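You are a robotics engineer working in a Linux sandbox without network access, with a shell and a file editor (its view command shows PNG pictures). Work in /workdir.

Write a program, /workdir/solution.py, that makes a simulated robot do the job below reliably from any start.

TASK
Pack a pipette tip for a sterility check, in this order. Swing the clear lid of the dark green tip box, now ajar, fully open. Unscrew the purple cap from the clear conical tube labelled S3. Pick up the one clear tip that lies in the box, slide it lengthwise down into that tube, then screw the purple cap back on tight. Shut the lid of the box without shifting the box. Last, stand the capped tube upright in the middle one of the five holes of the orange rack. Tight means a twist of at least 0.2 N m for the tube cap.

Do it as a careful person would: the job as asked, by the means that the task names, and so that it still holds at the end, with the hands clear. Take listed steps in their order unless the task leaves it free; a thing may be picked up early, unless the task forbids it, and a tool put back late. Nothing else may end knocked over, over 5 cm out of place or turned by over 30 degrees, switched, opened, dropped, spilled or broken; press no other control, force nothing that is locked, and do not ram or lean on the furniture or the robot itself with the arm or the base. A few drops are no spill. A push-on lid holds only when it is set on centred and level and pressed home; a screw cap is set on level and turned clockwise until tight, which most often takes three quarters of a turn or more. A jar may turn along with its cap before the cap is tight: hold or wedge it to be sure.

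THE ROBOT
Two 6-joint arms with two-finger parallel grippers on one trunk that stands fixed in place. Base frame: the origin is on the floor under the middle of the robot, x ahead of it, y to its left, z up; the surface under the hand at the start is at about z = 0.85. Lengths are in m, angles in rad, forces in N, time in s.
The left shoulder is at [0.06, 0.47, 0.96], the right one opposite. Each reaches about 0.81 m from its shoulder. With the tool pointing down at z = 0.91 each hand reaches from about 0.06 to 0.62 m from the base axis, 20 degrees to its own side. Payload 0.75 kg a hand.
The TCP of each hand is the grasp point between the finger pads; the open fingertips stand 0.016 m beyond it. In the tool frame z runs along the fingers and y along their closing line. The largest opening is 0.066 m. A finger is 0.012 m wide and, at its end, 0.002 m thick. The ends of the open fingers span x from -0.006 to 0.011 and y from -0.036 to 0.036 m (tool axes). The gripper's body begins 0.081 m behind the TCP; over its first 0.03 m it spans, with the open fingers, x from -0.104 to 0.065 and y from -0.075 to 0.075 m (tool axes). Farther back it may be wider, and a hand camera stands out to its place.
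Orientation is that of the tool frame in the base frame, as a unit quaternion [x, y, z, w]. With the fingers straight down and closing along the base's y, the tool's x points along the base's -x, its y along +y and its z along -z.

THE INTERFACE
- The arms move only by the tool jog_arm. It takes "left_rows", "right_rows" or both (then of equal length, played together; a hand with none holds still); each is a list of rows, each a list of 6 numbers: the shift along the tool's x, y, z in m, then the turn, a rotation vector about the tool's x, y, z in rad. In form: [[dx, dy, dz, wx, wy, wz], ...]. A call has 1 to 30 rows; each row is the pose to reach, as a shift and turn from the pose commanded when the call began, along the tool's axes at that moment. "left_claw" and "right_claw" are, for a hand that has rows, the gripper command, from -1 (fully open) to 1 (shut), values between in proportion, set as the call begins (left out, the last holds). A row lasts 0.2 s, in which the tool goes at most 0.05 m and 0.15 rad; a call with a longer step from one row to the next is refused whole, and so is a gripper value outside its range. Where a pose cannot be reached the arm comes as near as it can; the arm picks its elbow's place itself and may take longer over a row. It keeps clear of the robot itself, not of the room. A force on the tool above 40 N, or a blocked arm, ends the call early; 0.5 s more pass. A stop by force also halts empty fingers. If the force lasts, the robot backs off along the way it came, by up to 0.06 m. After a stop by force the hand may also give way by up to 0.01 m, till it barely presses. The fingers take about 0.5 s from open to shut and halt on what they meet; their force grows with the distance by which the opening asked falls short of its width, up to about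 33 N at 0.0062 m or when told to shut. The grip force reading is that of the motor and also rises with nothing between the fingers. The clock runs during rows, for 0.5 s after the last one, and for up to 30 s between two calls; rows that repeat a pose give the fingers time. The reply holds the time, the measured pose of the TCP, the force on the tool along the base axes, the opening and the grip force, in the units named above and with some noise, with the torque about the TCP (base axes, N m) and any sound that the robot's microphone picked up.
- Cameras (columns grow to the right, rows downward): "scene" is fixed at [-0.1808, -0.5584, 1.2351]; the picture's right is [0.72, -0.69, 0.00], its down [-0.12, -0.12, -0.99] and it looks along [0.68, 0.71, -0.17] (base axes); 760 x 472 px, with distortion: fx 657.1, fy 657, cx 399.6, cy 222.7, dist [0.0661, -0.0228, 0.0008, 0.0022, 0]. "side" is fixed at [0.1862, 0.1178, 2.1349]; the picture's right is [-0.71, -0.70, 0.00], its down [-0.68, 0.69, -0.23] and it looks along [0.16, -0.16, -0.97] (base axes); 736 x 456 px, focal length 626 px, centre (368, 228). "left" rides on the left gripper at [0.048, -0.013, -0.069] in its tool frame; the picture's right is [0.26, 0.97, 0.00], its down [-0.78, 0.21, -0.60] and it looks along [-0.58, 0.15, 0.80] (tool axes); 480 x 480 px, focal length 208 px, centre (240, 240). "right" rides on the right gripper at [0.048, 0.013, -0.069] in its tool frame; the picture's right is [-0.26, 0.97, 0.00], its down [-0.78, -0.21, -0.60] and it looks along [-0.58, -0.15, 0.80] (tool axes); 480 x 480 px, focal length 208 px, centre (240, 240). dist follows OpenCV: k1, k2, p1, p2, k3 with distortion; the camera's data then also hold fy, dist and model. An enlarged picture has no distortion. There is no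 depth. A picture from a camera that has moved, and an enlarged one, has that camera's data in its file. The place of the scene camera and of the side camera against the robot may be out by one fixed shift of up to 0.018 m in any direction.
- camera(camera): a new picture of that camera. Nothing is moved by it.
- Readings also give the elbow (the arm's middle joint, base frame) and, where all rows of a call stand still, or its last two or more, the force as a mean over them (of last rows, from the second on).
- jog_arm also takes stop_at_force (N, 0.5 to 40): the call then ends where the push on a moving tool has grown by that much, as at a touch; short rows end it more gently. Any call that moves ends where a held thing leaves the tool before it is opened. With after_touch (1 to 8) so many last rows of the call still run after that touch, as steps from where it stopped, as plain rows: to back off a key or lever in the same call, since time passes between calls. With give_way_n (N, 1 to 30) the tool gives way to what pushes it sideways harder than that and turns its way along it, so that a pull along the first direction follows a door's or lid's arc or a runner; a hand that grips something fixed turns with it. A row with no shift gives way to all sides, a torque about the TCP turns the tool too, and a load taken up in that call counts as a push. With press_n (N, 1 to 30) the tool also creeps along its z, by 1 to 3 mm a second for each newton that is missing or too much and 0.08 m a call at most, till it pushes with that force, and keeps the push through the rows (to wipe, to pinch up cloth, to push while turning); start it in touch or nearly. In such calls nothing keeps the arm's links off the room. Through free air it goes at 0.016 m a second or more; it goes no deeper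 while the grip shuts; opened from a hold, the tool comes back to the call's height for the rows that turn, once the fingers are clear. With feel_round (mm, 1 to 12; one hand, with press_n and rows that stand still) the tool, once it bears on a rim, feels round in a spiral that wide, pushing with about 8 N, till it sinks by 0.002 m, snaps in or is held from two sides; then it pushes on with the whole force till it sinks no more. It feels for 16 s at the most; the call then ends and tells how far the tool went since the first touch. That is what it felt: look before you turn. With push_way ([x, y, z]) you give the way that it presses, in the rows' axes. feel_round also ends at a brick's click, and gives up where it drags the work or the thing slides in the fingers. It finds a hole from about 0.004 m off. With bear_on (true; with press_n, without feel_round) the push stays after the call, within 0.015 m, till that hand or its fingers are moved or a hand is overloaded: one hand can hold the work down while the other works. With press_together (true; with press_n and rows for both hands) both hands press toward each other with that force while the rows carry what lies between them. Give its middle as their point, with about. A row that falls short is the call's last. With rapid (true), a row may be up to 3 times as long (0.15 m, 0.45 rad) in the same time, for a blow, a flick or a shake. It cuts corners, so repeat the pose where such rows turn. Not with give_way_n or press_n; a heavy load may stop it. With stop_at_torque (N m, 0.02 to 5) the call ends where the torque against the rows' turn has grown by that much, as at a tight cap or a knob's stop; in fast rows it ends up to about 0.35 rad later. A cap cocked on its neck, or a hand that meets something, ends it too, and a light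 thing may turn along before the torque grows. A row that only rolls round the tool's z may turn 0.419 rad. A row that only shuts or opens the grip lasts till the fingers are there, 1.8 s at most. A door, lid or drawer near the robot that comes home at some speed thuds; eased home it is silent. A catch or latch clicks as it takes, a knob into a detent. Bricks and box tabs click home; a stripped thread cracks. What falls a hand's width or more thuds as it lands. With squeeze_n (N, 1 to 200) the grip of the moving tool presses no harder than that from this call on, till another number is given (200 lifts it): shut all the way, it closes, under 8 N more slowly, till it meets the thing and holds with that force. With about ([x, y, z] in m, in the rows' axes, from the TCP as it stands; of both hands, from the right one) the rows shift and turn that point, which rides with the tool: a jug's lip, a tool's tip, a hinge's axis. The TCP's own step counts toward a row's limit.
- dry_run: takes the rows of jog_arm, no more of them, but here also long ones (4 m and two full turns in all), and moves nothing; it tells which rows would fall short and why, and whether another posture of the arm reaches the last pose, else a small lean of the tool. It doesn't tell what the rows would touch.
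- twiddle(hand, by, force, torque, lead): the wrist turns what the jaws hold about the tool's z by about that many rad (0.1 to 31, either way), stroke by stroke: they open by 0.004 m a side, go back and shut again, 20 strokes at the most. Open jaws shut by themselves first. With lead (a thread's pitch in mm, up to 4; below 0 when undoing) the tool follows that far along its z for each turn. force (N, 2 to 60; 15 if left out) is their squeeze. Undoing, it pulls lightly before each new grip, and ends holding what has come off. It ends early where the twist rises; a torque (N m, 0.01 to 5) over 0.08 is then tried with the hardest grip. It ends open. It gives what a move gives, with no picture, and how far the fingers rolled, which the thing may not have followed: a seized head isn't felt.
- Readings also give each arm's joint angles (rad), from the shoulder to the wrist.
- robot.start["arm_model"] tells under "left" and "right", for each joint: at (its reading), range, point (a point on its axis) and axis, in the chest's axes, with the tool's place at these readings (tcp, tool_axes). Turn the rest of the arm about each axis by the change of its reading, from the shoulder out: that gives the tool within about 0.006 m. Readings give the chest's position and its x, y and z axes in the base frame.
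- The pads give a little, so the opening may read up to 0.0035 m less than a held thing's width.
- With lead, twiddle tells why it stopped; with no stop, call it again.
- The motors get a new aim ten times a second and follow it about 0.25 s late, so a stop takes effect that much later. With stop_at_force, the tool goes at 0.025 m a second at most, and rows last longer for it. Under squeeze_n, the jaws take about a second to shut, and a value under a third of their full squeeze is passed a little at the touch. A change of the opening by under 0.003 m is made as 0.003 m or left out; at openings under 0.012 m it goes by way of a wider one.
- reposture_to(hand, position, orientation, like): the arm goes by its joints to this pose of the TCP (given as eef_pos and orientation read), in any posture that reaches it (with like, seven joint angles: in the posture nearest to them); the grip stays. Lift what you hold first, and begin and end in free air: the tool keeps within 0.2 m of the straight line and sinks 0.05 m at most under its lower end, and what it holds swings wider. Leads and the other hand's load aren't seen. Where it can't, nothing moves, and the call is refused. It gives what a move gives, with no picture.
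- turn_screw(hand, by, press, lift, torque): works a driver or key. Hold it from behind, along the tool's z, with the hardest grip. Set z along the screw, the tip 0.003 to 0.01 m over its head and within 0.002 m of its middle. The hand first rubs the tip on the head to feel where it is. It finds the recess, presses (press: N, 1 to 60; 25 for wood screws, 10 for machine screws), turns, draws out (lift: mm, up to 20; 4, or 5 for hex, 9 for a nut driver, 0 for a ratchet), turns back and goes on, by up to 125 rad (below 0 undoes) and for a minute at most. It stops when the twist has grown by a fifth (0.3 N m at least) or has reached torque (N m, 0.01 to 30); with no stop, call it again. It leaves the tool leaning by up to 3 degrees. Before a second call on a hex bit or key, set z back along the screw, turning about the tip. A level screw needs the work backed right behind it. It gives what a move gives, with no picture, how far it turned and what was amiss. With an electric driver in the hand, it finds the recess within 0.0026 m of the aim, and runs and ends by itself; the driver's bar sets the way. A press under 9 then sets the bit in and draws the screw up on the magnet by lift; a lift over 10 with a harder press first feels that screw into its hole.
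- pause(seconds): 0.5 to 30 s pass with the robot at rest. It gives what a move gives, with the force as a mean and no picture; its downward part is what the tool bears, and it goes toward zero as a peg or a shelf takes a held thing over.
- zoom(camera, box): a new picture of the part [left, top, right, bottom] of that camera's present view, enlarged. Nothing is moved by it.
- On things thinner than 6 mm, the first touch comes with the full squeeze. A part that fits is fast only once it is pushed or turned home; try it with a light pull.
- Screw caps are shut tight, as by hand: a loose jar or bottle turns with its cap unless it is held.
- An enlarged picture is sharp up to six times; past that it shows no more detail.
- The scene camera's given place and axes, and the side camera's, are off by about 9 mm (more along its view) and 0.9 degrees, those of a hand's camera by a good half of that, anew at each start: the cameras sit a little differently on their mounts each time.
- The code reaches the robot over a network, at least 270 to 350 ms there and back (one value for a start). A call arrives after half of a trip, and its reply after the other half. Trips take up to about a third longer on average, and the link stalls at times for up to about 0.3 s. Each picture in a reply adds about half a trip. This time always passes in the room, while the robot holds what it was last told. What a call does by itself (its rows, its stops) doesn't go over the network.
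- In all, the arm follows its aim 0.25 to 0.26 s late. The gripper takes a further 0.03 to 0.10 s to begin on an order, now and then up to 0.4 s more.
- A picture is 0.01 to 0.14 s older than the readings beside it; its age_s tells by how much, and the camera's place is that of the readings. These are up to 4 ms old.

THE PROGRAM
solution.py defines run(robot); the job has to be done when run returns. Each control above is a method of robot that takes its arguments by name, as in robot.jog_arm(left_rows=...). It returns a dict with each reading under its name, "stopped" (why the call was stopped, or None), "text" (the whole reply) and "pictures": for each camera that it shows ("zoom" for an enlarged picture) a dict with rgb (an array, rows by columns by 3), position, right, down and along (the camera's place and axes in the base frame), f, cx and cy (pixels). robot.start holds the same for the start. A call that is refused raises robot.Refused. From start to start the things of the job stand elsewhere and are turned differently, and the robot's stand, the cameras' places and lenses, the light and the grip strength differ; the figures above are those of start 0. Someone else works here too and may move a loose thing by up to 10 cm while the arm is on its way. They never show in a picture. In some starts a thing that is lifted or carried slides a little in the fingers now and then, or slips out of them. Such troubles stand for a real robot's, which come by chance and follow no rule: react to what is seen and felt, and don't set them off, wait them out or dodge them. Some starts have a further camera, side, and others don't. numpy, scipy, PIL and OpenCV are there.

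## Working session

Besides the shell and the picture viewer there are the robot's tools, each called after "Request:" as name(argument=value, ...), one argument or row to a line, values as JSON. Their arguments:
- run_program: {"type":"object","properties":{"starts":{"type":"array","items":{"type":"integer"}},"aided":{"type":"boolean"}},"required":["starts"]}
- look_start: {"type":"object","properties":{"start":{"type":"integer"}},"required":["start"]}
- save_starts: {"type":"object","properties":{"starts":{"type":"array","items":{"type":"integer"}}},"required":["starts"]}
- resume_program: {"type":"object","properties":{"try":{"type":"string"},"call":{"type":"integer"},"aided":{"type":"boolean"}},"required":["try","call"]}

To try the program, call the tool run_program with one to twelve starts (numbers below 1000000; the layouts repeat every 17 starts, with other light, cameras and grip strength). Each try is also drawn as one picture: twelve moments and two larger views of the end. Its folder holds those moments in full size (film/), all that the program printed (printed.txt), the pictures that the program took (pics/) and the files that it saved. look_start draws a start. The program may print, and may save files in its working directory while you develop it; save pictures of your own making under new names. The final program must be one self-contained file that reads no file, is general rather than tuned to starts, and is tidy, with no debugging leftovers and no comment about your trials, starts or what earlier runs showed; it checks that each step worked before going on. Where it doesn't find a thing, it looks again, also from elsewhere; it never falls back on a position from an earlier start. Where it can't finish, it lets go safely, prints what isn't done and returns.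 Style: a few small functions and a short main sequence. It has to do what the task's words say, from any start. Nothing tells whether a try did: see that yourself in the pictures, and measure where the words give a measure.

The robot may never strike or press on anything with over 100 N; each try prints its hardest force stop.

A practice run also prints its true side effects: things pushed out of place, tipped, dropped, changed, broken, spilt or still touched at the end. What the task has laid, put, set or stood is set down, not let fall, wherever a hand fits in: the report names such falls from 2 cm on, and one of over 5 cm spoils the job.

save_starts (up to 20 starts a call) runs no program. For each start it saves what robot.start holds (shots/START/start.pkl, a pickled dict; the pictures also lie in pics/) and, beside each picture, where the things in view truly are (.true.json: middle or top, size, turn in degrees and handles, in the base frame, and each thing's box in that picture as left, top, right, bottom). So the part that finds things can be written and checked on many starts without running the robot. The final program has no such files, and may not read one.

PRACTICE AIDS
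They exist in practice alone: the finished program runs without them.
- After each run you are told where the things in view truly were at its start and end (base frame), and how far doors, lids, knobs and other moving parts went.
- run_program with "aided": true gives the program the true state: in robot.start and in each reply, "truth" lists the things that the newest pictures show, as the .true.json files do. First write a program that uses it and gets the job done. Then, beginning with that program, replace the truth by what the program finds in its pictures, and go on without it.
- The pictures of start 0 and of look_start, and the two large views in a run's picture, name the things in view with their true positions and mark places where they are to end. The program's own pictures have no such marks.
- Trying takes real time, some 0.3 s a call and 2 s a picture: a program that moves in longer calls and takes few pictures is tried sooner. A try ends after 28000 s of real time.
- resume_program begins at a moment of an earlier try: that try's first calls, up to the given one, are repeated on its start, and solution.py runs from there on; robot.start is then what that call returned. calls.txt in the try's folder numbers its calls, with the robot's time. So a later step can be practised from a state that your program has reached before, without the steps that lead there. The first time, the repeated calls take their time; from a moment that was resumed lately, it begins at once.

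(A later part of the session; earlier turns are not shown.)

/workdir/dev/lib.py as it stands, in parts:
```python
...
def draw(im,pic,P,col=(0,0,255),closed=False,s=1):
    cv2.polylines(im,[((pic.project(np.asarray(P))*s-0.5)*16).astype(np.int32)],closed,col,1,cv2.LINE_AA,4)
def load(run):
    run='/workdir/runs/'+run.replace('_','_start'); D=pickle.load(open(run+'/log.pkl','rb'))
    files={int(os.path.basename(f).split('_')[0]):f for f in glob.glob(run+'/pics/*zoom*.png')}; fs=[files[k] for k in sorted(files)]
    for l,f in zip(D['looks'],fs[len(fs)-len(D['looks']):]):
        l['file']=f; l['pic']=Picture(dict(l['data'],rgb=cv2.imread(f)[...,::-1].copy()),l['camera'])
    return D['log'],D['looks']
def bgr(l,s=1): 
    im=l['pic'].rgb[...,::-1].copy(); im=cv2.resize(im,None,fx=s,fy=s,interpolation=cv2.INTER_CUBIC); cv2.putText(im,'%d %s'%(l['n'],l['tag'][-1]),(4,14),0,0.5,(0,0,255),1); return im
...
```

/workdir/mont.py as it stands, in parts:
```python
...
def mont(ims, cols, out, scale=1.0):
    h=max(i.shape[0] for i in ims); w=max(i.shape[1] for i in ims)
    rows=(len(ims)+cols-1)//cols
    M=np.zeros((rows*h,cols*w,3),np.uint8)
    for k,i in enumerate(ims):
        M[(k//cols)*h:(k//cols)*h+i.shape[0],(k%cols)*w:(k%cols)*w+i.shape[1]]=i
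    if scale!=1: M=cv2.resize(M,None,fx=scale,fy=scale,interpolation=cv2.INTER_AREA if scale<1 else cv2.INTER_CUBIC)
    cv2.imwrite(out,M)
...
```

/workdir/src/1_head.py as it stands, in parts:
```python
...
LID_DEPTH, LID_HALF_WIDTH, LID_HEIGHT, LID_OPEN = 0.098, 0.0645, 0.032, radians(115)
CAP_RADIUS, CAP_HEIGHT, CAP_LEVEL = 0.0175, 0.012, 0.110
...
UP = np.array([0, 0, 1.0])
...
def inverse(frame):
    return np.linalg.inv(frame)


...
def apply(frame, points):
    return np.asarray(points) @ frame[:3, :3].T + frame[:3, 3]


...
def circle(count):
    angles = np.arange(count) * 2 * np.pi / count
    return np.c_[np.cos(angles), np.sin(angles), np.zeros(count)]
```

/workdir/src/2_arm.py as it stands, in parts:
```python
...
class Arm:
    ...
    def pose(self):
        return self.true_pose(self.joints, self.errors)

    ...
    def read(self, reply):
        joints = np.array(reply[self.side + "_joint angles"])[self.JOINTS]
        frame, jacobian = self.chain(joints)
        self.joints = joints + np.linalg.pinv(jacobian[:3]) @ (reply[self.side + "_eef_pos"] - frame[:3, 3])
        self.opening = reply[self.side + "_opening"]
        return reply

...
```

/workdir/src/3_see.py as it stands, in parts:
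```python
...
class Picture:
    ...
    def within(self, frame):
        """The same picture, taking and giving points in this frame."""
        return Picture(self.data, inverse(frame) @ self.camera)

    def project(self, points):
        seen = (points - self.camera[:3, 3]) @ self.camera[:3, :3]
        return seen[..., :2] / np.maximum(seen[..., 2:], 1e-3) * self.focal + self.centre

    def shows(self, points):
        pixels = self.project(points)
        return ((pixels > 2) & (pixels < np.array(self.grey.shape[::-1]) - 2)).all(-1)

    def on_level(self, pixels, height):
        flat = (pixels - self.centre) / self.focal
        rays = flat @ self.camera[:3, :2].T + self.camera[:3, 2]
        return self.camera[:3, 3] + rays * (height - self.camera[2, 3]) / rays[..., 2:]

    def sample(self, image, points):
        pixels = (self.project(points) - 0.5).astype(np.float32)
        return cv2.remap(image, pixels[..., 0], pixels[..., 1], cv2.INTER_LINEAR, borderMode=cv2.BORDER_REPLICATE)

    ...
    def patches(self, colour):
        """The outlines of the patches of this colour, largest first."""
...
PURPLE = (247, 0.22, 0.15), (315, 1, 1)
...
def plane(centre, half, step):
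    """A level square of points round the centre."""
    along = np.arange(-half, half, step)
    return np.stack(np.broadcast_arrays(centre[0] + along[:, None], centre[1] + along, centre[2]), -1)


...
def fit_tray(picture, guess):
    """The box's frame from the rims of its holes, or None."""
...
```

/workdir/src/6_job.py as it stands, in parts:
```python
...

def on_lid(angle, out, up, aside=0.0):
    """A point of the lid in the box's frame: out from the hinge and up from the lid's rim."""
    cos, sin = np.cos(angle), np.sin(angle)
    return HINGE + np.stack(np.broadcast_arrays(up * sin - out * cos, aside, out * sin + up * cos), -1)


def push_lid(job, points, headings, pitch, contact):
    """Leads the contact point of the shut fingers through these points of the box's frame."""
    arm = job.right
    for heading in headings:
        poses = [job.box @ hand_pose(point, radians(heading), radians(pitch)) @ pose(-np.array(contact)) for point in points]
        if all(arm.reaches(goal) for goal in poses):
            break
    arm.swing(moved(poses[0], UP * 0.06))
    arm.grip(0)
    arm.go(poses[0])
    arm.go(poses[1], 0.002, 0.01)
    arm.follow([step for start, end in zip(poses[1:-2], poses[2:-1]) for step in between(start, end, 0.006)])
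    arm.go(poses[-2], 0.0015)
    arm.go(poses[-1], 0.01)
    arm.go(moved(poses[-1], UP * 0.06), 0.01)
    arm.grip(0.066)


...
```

View /workdir/v/a.png

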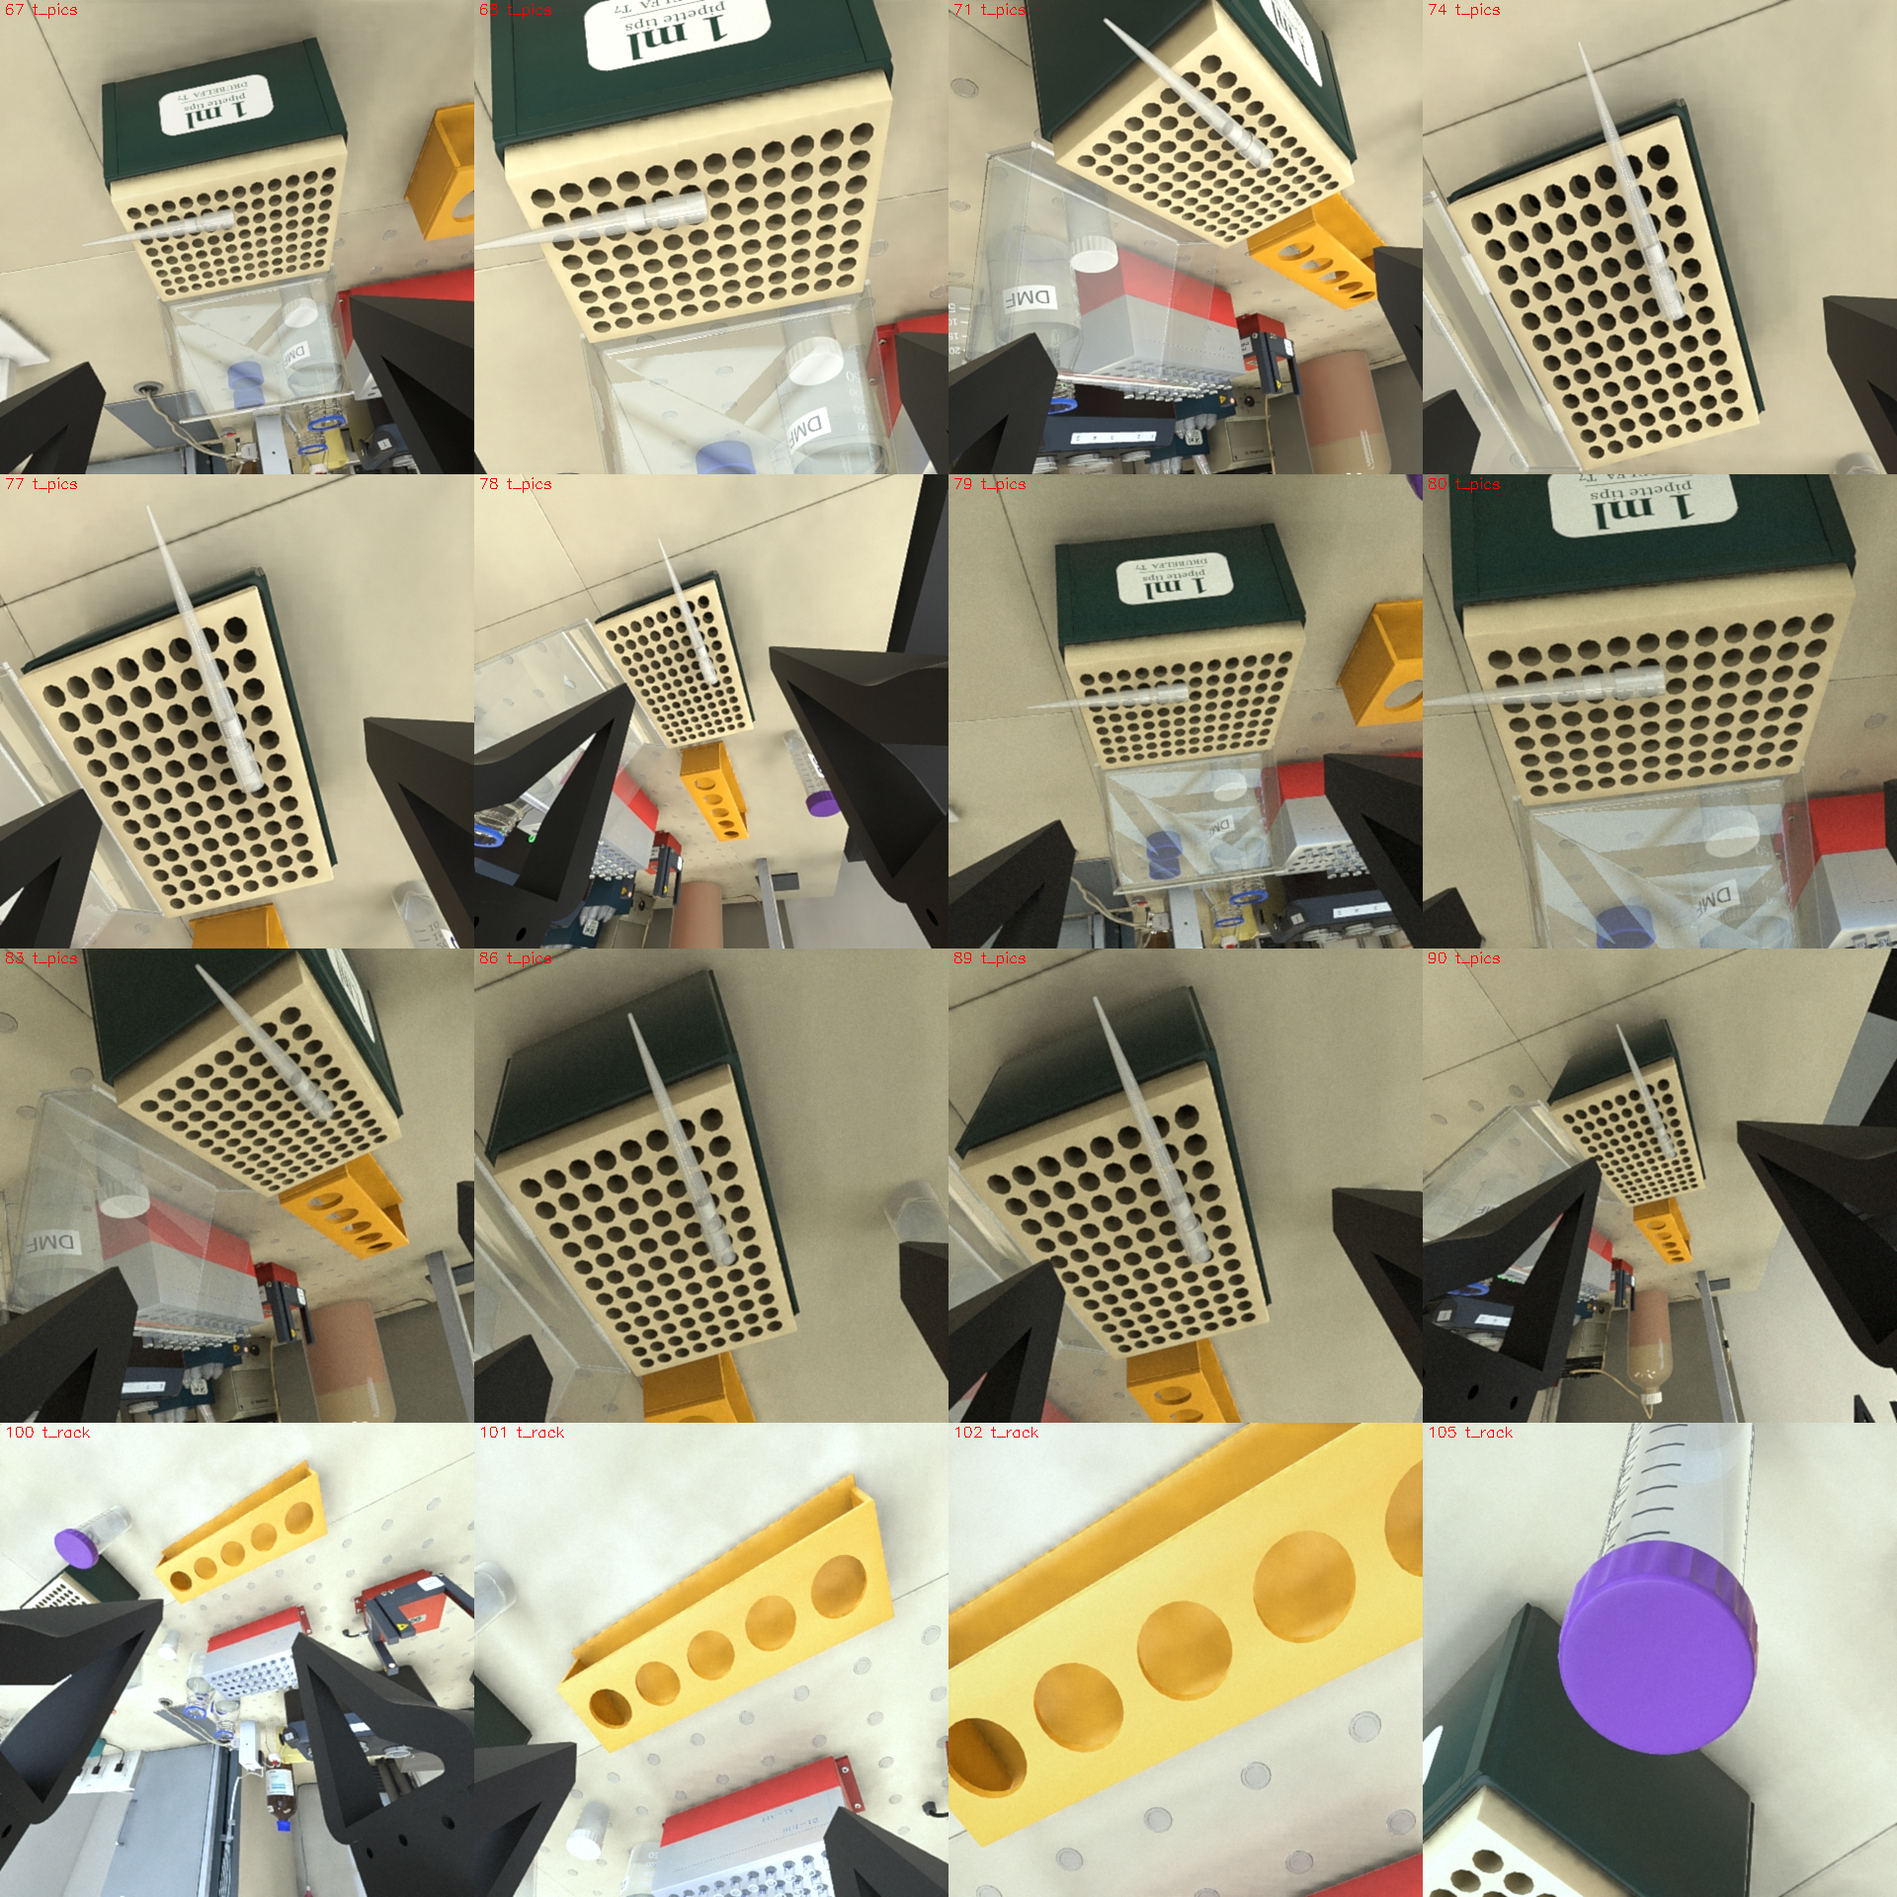

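```bash
cd /workdir && python3 - <<'E'
s=open('src/6_job.py').read()
a=s.index("def on_lid("); b=s.index("def push_lid(")
on_lid=s[a:b]; s=s[:a]+s[b:]; open('src/6_job.py','w').write(s)
open('src/3_see.py','a').write(on_lid+'''def lid_angle(picture, box):
    """The angle at which the edges of the lid best lie on edges in the picture."""
    picture = picture.within(box)
    image = cv2.GaussianBlur(np.log(picture.rgb[..., 2].astype(np.float32) + 30), (0, 0), 0.9)
    slope = [cv2.Sobel(image, cv2.CV_32F, *order) for order in ((1, 0), (0, 1))]
    half, part = LID_HALF_WIDTH, np.linspace(0.05, 0.95, 40)[:, None]
    lines = [((LID_DEPTH, up, -half), (LID_DEPTH, up, half)) for up in (0, LID_HEIGHT)]
    lines += [((0.02, up, side), (LID_DEPTH, up, side)) for up in (0, LID_HEIGHT) for side in (-half, half)]
    lines += [((LID_DEPTH, 0, side), (LID_DEPTH, LID_HEIGHT, side)) for side in (-half, half)]
    angles = np.radians(np.arange(-10, 126, 0.5))
    score = np.zeros(len(angles))
    for start, end in np.array(lines):
        points = on_lid(angles[:, None], *(start + part * (end - start)).T)
        along = np.diff(picture.project(points[:, [0, -1]]), axis=1)
        along /= np.linalg.norm(along, axis=2, keepdims=True)
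        right, down = (picture.sample(component, points) for component in slope)
        across, aside = right * along[..., 1] - down * along[..., 0], right * along[..., 0] + down * along[..., 1]
        evidence = np.clip(abs(across) - 2 * abs(aside), 0, 0.1) * picture.shows(points)
        score += ndimage.maximum_filter1d(evidence, 3, axis=0).mean(1)
    LID_DEBUG.append(score)
    return angles[ndimage.gaussian_filter1d(score, 1.5).argmax()]


def best_placing(image, points, stencil, turns):
    """The level frame in which the stencil, a function of level points, best matches this image of the points."""
    step = points[1, 0, 0] - points[0, 0, 0]
    square = plane((0, 0, 0), stencil.reach, step)
    best = -np.inf, None
    for turn in turns:
        weights = stencil(apply(pose(turn=-UP * turn), square)).astype(np.float32)
        _, score, _, (column, row) = cv2.minMaxLoc(cv2.filter2D(image, -1, weights, borderType=cv2.BORDER_CONSTANT))
        best = max(best, (score, pose(points[row, column], UP * turn)), key=lambda found: found[0])
    return best


def fit_cap(picture, height):
    """The middle of the upright purple cap, which is at this height; or None."""
    rim = np.vstack([circle(48) * CAP_RADIUS + UP * side * CAP_HEIGHT / 2 for side in (-1, 1)])
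    directions = circle(36)[:, :2].T
    for outline in picture.patches(PURPLE)[:2]:
        guess = picture.on_level(outline.mean(0), height)
        scale = 1000 * np.linalg.norm(guess - picture.camera[:3, 3]) / picture.focal

        def misfit(v):
            model = picture.project(rim * (1 + v[2]) + (v[0], v[1], height))
            return ((model @ directions).max(0) - (outline @ directions).max(0)) * scale

        fit = optimize.least_squares(misfit, [*guess[:2], 0], loss="cauchy", f_scale=0.5, x_scale=[1, 1, 50])
        CAP_DEBUG.append((fit.x[2],np.percentile(abs(fit.fun), 75)))
        if abs(fit.x[2]) < 0.12 and np.percentile(abs(fit.fun), 75) < 1.2:
            return np.array([*fit.x[:2], height])
    return None

CAP_DEBUG=[]; LID_DEBUG=[]

''')
E
cat > dev/t8.py <<'E'
exec(open('/workdir/dev/lib.py').read())
rows=[]
for run in('007_4','007_14','009_0'):
    L,looks=load(run)
    for l in looks:
        tr=l['truth']; 
        if 'rack' in l['tag'][-1]: continue
        B=np.array(tr['tip box']['centre'])+UP*0.045; box=fit_tray(l['pic'],B)
        if box is None: print(run,l['n'],'no tray'); continue
        t=time.time(); a=lid_angle(l['pic'],box); sc=ndimage.gaussian_filter1d(LID_DEBUG[-1],1.5); k=sc.argmax(); rest_=np.r_[sc[:max(0,k-10)],sc[k+10:]].max()
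        c=apply(inverse(box),l['camera'][:3,3])
        print(run,l['n'],l['side'],'true',tr['tip box lid']['now'],'got %.1f'%np.degrees(a),'peak %.2f next %.2f'%(sc[k],rest_),'cam',c.round(2),'%.2f'%(time.time()-t))
E
python3 dev/t8.py
```

```text
007_4 3 no tray
007_4 4 right true 29.8 got 29.5 peak 0.59 next 0.41 cam [-0.19 -0.02  0.29] 0.03
007_4 7 right true 29.8 got 29.5 peak 0.70 next 0.45 cam [-0.06 -0.05  0.25] 0.03
007_4 10 right true 29.8 got 29.0 peak 0.62 next 0.36 cam [-0.05  0.01  0.24] 0.03
007_4 13 right true 29.8 got 29.5 peak 0.61 next 0.42 cam [-0.15  0.05  0.2 ] 0.02
007_4 16 right true 29.8 got 28.5 peak 0.51 next 0.35 cam [-0.29 -0.04  0.14] 0.03
007_4 19 right true 29.8 got 29.0 peak 0.60 next 0.43 cam [-0.01 -0.18  0.18] 0.03
007_4 22 right true 29.8 got 29.0 peak 0.61 next 0.47 cam [-0.02 -0.07  0.24] 0.02
007_4 27 left true 29.8 got 29.0 peak 0.59 next 0.43 cam [-0.12  0.16  0.16] 0.03
007_4 30 left true 29.8 got 29.0 peak 0.58 next 0.40 cam [-0.03  0.18  0.18] 0.02
007_4 33 left true 29.8 got 30.0 peak 0.51 next 0.41 cam [0.08 0.22 0.11] 0.03
007_4 36 left true 29.8 got 30.5 peak 0.49 next 0.35 cam [0.08 0.22 0.1 ] 0.03
007_4 39 left true 29.8 got 29.0 peak 0.71 next 0.36 cam [-0.21  0.03  0.13] 0.02
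007_4 42 left true 29.8 got 30.5 peak 0.53 next 0.41 cam [-0.1  0.1  0.2] 0.03
007_4 48 right true 29.8 got 29.0 peak 0.67 next 0.37 cam [-0.18 -0.01  0.18] 0.02
007_4 67 right true 112.5 got 113.0 peak 0.66 next 0.65 cam [-0.18 -0.    0.18] 0.04
007_4 68 right true 112.5 got 2.0 peak 0.31 next 0.24 cam [-0.18 -0.    0.18] 0.02
007_4 71 right true 112.5 got 111.0 peak 0.45 next 0.38 cam [-0.1  -0.18  0.14] 0.03
007_4 74 right true 112.5 got 7.5 peak 0.43 next 0.42 cam [-0.04 -0.07  0.2 ] 0.02
007_4 77 right true 112.5 got 7.0 peak 0.44 next 0.44 cam [-0.04 -0.07  0.14] 0.02
007_4 78 right true 112.5 got 21.0 peak 0.47 next 0.45 cam [-0.04 -0.07  0.14] 0.03
007_14 3 right true 29.8 got 30.0 peak 0.64 next 0.58 cam [-0.29 -0.06  0.29] 0.02
007_14 4 right true 29.8 got 29.5 peak 0.67 next 0.55 cam [-0.29 -0.06  0.29] 0.03
007_14 7 right true 29.8 got 30.0 peak 0.56 next 0.44 cam [-0.09 -0.1   0.22] 0.02
007_14 10 no tray
007_14 13 right true 29.8 got 29.5 peak 0.59 next 0.36 cam [-0.16  0.04  0.18] 0.02
007_14 16 right true 29.8 got 29.0 peak 0.54 next 0.47 cam [-0.29 -0.07  0.13] 0.02
007_14 19 right true 29.8 got 28.5 peak 0.58 next 0.42 cam [ 0.02 -0.17  0.18] 0.02
007_14 22 right true 29.8 got 29.0 peak 0.54 next 0.40 cam [-0.04 -0.1   0.22] 0.02
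007_14 25 right true 29.8 got 30.0 peak 0.58 next 0.47 cam [-0.1  -0.09  0.21] 0.02
007_14 30 left true 29.8 got 29.5 peak 0.64 next 0.41 cam [-0.13  0.12  0.19] 0.03
007_14 33 left true 29.8 got 28.5 peak 0.58 next 0.47 cam [-0.05  0.14  0.2 ] 0.03
007_14 36 left true 29.8 got 28.5 peak 0.57 next 0.37 cam [0.03 0.18 0.16] 0.02
007_14 39 left true 29.8 got 30.5 peak 0.59 next 0.43 cam [-0.07  0.28  0.12] 0.03
007_14 42 left true 29.8 got 29.0 peak 0.58 next 0.38 cam [-0.16 -0.02  0.17] 0.02
007_14 45 no tray
007_14 48 left true 29.8 got 29.0 peak 0.59 next 0.40 cam [-0.11  0.11  0.19] 0.02
007_14 51 left true 29.8 got 29.0 peak 0.56 next 0.44 cam [-0.04  0.12  0.18] 0.02
007_14 57 right true 29.8 got 29.5 peak 0.65 next 0.39 cam [-0.18 -0.03  0.17] 0.02
007_14 79 right true 114.8 got 110.0 peak 0.68 next 0.59 cam [-0.18 -0.02  0.17] 0.02
007_14 80 right true 114.8 got -9.5 peak 0.38 next 0.34 cam [-0.18 -0.02  0.17] 0.02
007_14 83 right true 114.8 got 113.0 peak 0.47 next 0.43 cam [-0.08 -0.2   0.14] 0.02
007_14 86 right true 114.8 got 8.5 peak 0.50 next 0.37 cam [-0.04 -0.14  0.17] 0.03
007_14 89 right true 114.8 got 9.5 peak 0.41 next 0.35 cam [-0.04 -0.11  0.13] 0.02
007_14 90 right true 114.8 got 8.0 peak 0.43 next 0.37 cam [-0.04 -0.11  0.13] 0.02
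007_14 118 no tray
007_14 121 no tray
009_0 20 no tray
009_0 21 no tray
009_0 24 right true 29.8 got 30.0 peak 0.67 next 0.44 cam [-0.12 -0.01  0.27] 0.04
009_0 25 no tray
009_0 26 no tray
009_0 29 right true 29.8 got 29.5 peak 0.71 next 0.49 cam [-0.08 -0.05  0.24] 0.02
009_0 32 no tray
009_0 35 right true 29.8 got 29.5 peak 0.59 next 0.39 cam [-0.15  0.05  0.2 ] 0.02
009_0 38 right true 29.8 got 30.0 peak 0.53 next 0.42 cam [-0.29 -0.05  0.13] 0.02
009_0 41 right true 29.8 got 28.0 peak 0.60 next 0.43 cam [ 0.01 -0.18  0.18] 0.02
009_0 44 right true 29.8 got 29.0 peak 0.62 next 0.49 cam [-0.01 -0.08  0.24] 0.03
009_0 49 left true 29.8 got 28.5 peak 0.57 next 0.37 cam [-0.1   0.16  0.17] 0.03
009_0 52 left true 29.8 got 29.5 peak 0.57 next 0.42 cam [-0.04  0.16  0.19] 0.04
009_0 55 left true 29.8 got 30.5 peak 0.52 next 0.38 cam [0.08 0.21 0.12] 0.02
009_0 58 left true 29.8 got 30.0 peak 0.62 next 0.47 cam [-0.02  0.3   0.13] 0.02
009_0 61 left true 29.8 got 29.0 peak 0.71 next 0.32 cam [-0.22  0.03  0.14] 0.02
009_0 64 left true 29.8 got 30.5 peak 0.50 next 0.40 cam [-0.11  0.1   0.21] 0.02
009_0 70 right true 29.8 got 29.0 peak 0.67 next 0.35 cam [-0.18 -0.02  0.17] 0.02
```

```bash
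cd /workdir && python3 - <<'E'
s=open('src/3_see.py').read()
a=s.index("        across, aside = right"); b=s.index("    LID_DEBUG.append")
s=s[:a]+'''        across = (right * along[..., 1] - down * along[..., 0]) * picture.shows(points)
        steady = np.maximum(np.percentile(across, 25, axis=1), np.percentile(-across, 25, axis=1))
        score += ndimage.maximum_filter1d(np.clip(steady, 0, 0.08), 3)
'''+s[b:]
open('src/3_see.py','w').write(s)
E
python3 dev/t8.py | awk '$5!=29.8 || $11>0.3'
cat > dev/t7.py <<'E'
exec(open('/workdir/dev/lib.py').read())
ims=[]
for run,ns in(('007_14',(10,45)),('009_0',(21,26,32))):
    L,looks=load(run); ims+=[bgr(l) for l in looks if l['n'] in ns]
L,looks=load('007_14'); l=[l for l in looks if l['n']==79][0]; im=bgr(l); box=fit_tray(l['pic'],np.array([0.5,-0.035,0.94])); p=l['pic'].within(box)
for up in(0,0.032): draw(im,p,on_lid(radians(114.8),np.array([0,0.098,0.098,0]),up,np.array([-1,-1,1,1])*0.0645),closed=True)
ims.append(cv2.resize(im[240:,100:340],None,fx=2,fy=2,interpolation=cv2.INTER_CUBIC))
mont(ims,3,'v/a.png')
E
python3 dev/t7.py
```

```text
007_4 3 no tray
007_4 42 left true 29.8 got 29.0 peak 0.33 next 0.32 cam [-0.1  0.1  0.2] 0.03
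007_4 48 right true 29.8 got 29.5 peak 0.53 next 0.31 cam [-0.18 -0.01  0.18] 0.03
007_4 67 right true 112.5 got 116.5 peak 0.56 next 0.53 cam [-0.18 -0.    0.18] 0.03
007_4 68 right true 112.5 got 1.0 peak 0.28 next 0.13 cam [-0.18 -0.    0.18] 0.03
007_4 71 right true 112.5 got 1.0 peak 0.30 next 0.30 cam [-0.1  -0.18  0.14] 0.03
007_4 74 right true 112.5 got -5.0 peak 0.36 next 0.30 cam [-0.04 -0.07  0.2 ] 0.03
007_4 77 right true 112.5 got -5.0 peak 0.33 next 0.33 cam [-0.04 -0.07  0.14] 0.04
007_4 78 right true 112.5 got 3.5 peak 0.49 next 0.43 cam [-0.04 -0.07  0.14] 0.04
007_14 3 right true 29.8 got 31.0 peak 0.62 next 0.53 cam [-0.29 -0.06  0.29] 0.03
007_14 4 right true 29.8 got 30.5 peak 0.55 next 0.40 cam [-0.29 -0.06  0.29] 0.03
007_14 7 right true 29.8 got 30.0 peak 0.39 next 0.35 cam [-0.09 -0.1   0.22] 0.03
007_14 10 no tray
007_14 16 right true 29.8 got 29.0 peak 0.33 next 0.32 cam [-0.29 -0.07  0.13] 0.03
007_14 33 left true 29.8 got 28.5 peak 0.39 next 0.35 cam [-0.05  0.14  0.2 ] 0.03
007_14 45 no tray
007_14 79 right true 114.8 got 111.0 peak 0.55 next 0.41 cam [-0.18 -0.02  0.17] 0.03
007_14 80 right true 114.8 got -6.0 peak 0.20 next 0.20 cam [-0.18 -0.02  0.17] 0.03
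007_14 83 right true 114.8 got 115.0 peak 0.29 next 0.23 cam [-0.08 -0.2   0.14] 0.03
007_14 86 right true 114.8 got 7.5 peak 0.22 next 0.17 cam [-0.04 -0.14  0.17] 0.03
007_14 89 right true 114.8 got 14.5 peak 0.18 next 0.15 cam [-0.04 -0.11  0.13] 0.04
007_14 90 right true 114.8 got 2.5 peak 0.33 next 0.29 cam [-0.04 -0.11  0.13] 0.03
007_14 118 no tray
007_14 121 no tray
009_0 20 no tray
009_0 21 no tray
009_0 24 right true 29.8 got 31.0 peak 0.55 next 0.43 cam [-0.12 -0.01  0.27] 0.03
009_0 25 no tray
009_0 26 no tray
009_0 29 right true 29.8 got 30.0 peak 0.57 next 0.37 cam [-0.08 -0.05  0.24] 0.03
009_0 32 no tray
009_0 64 left true 29.8 got -1.0 peak 0.37 next 0.34 cam [-0.11  0.1   0.21] 0.02
```

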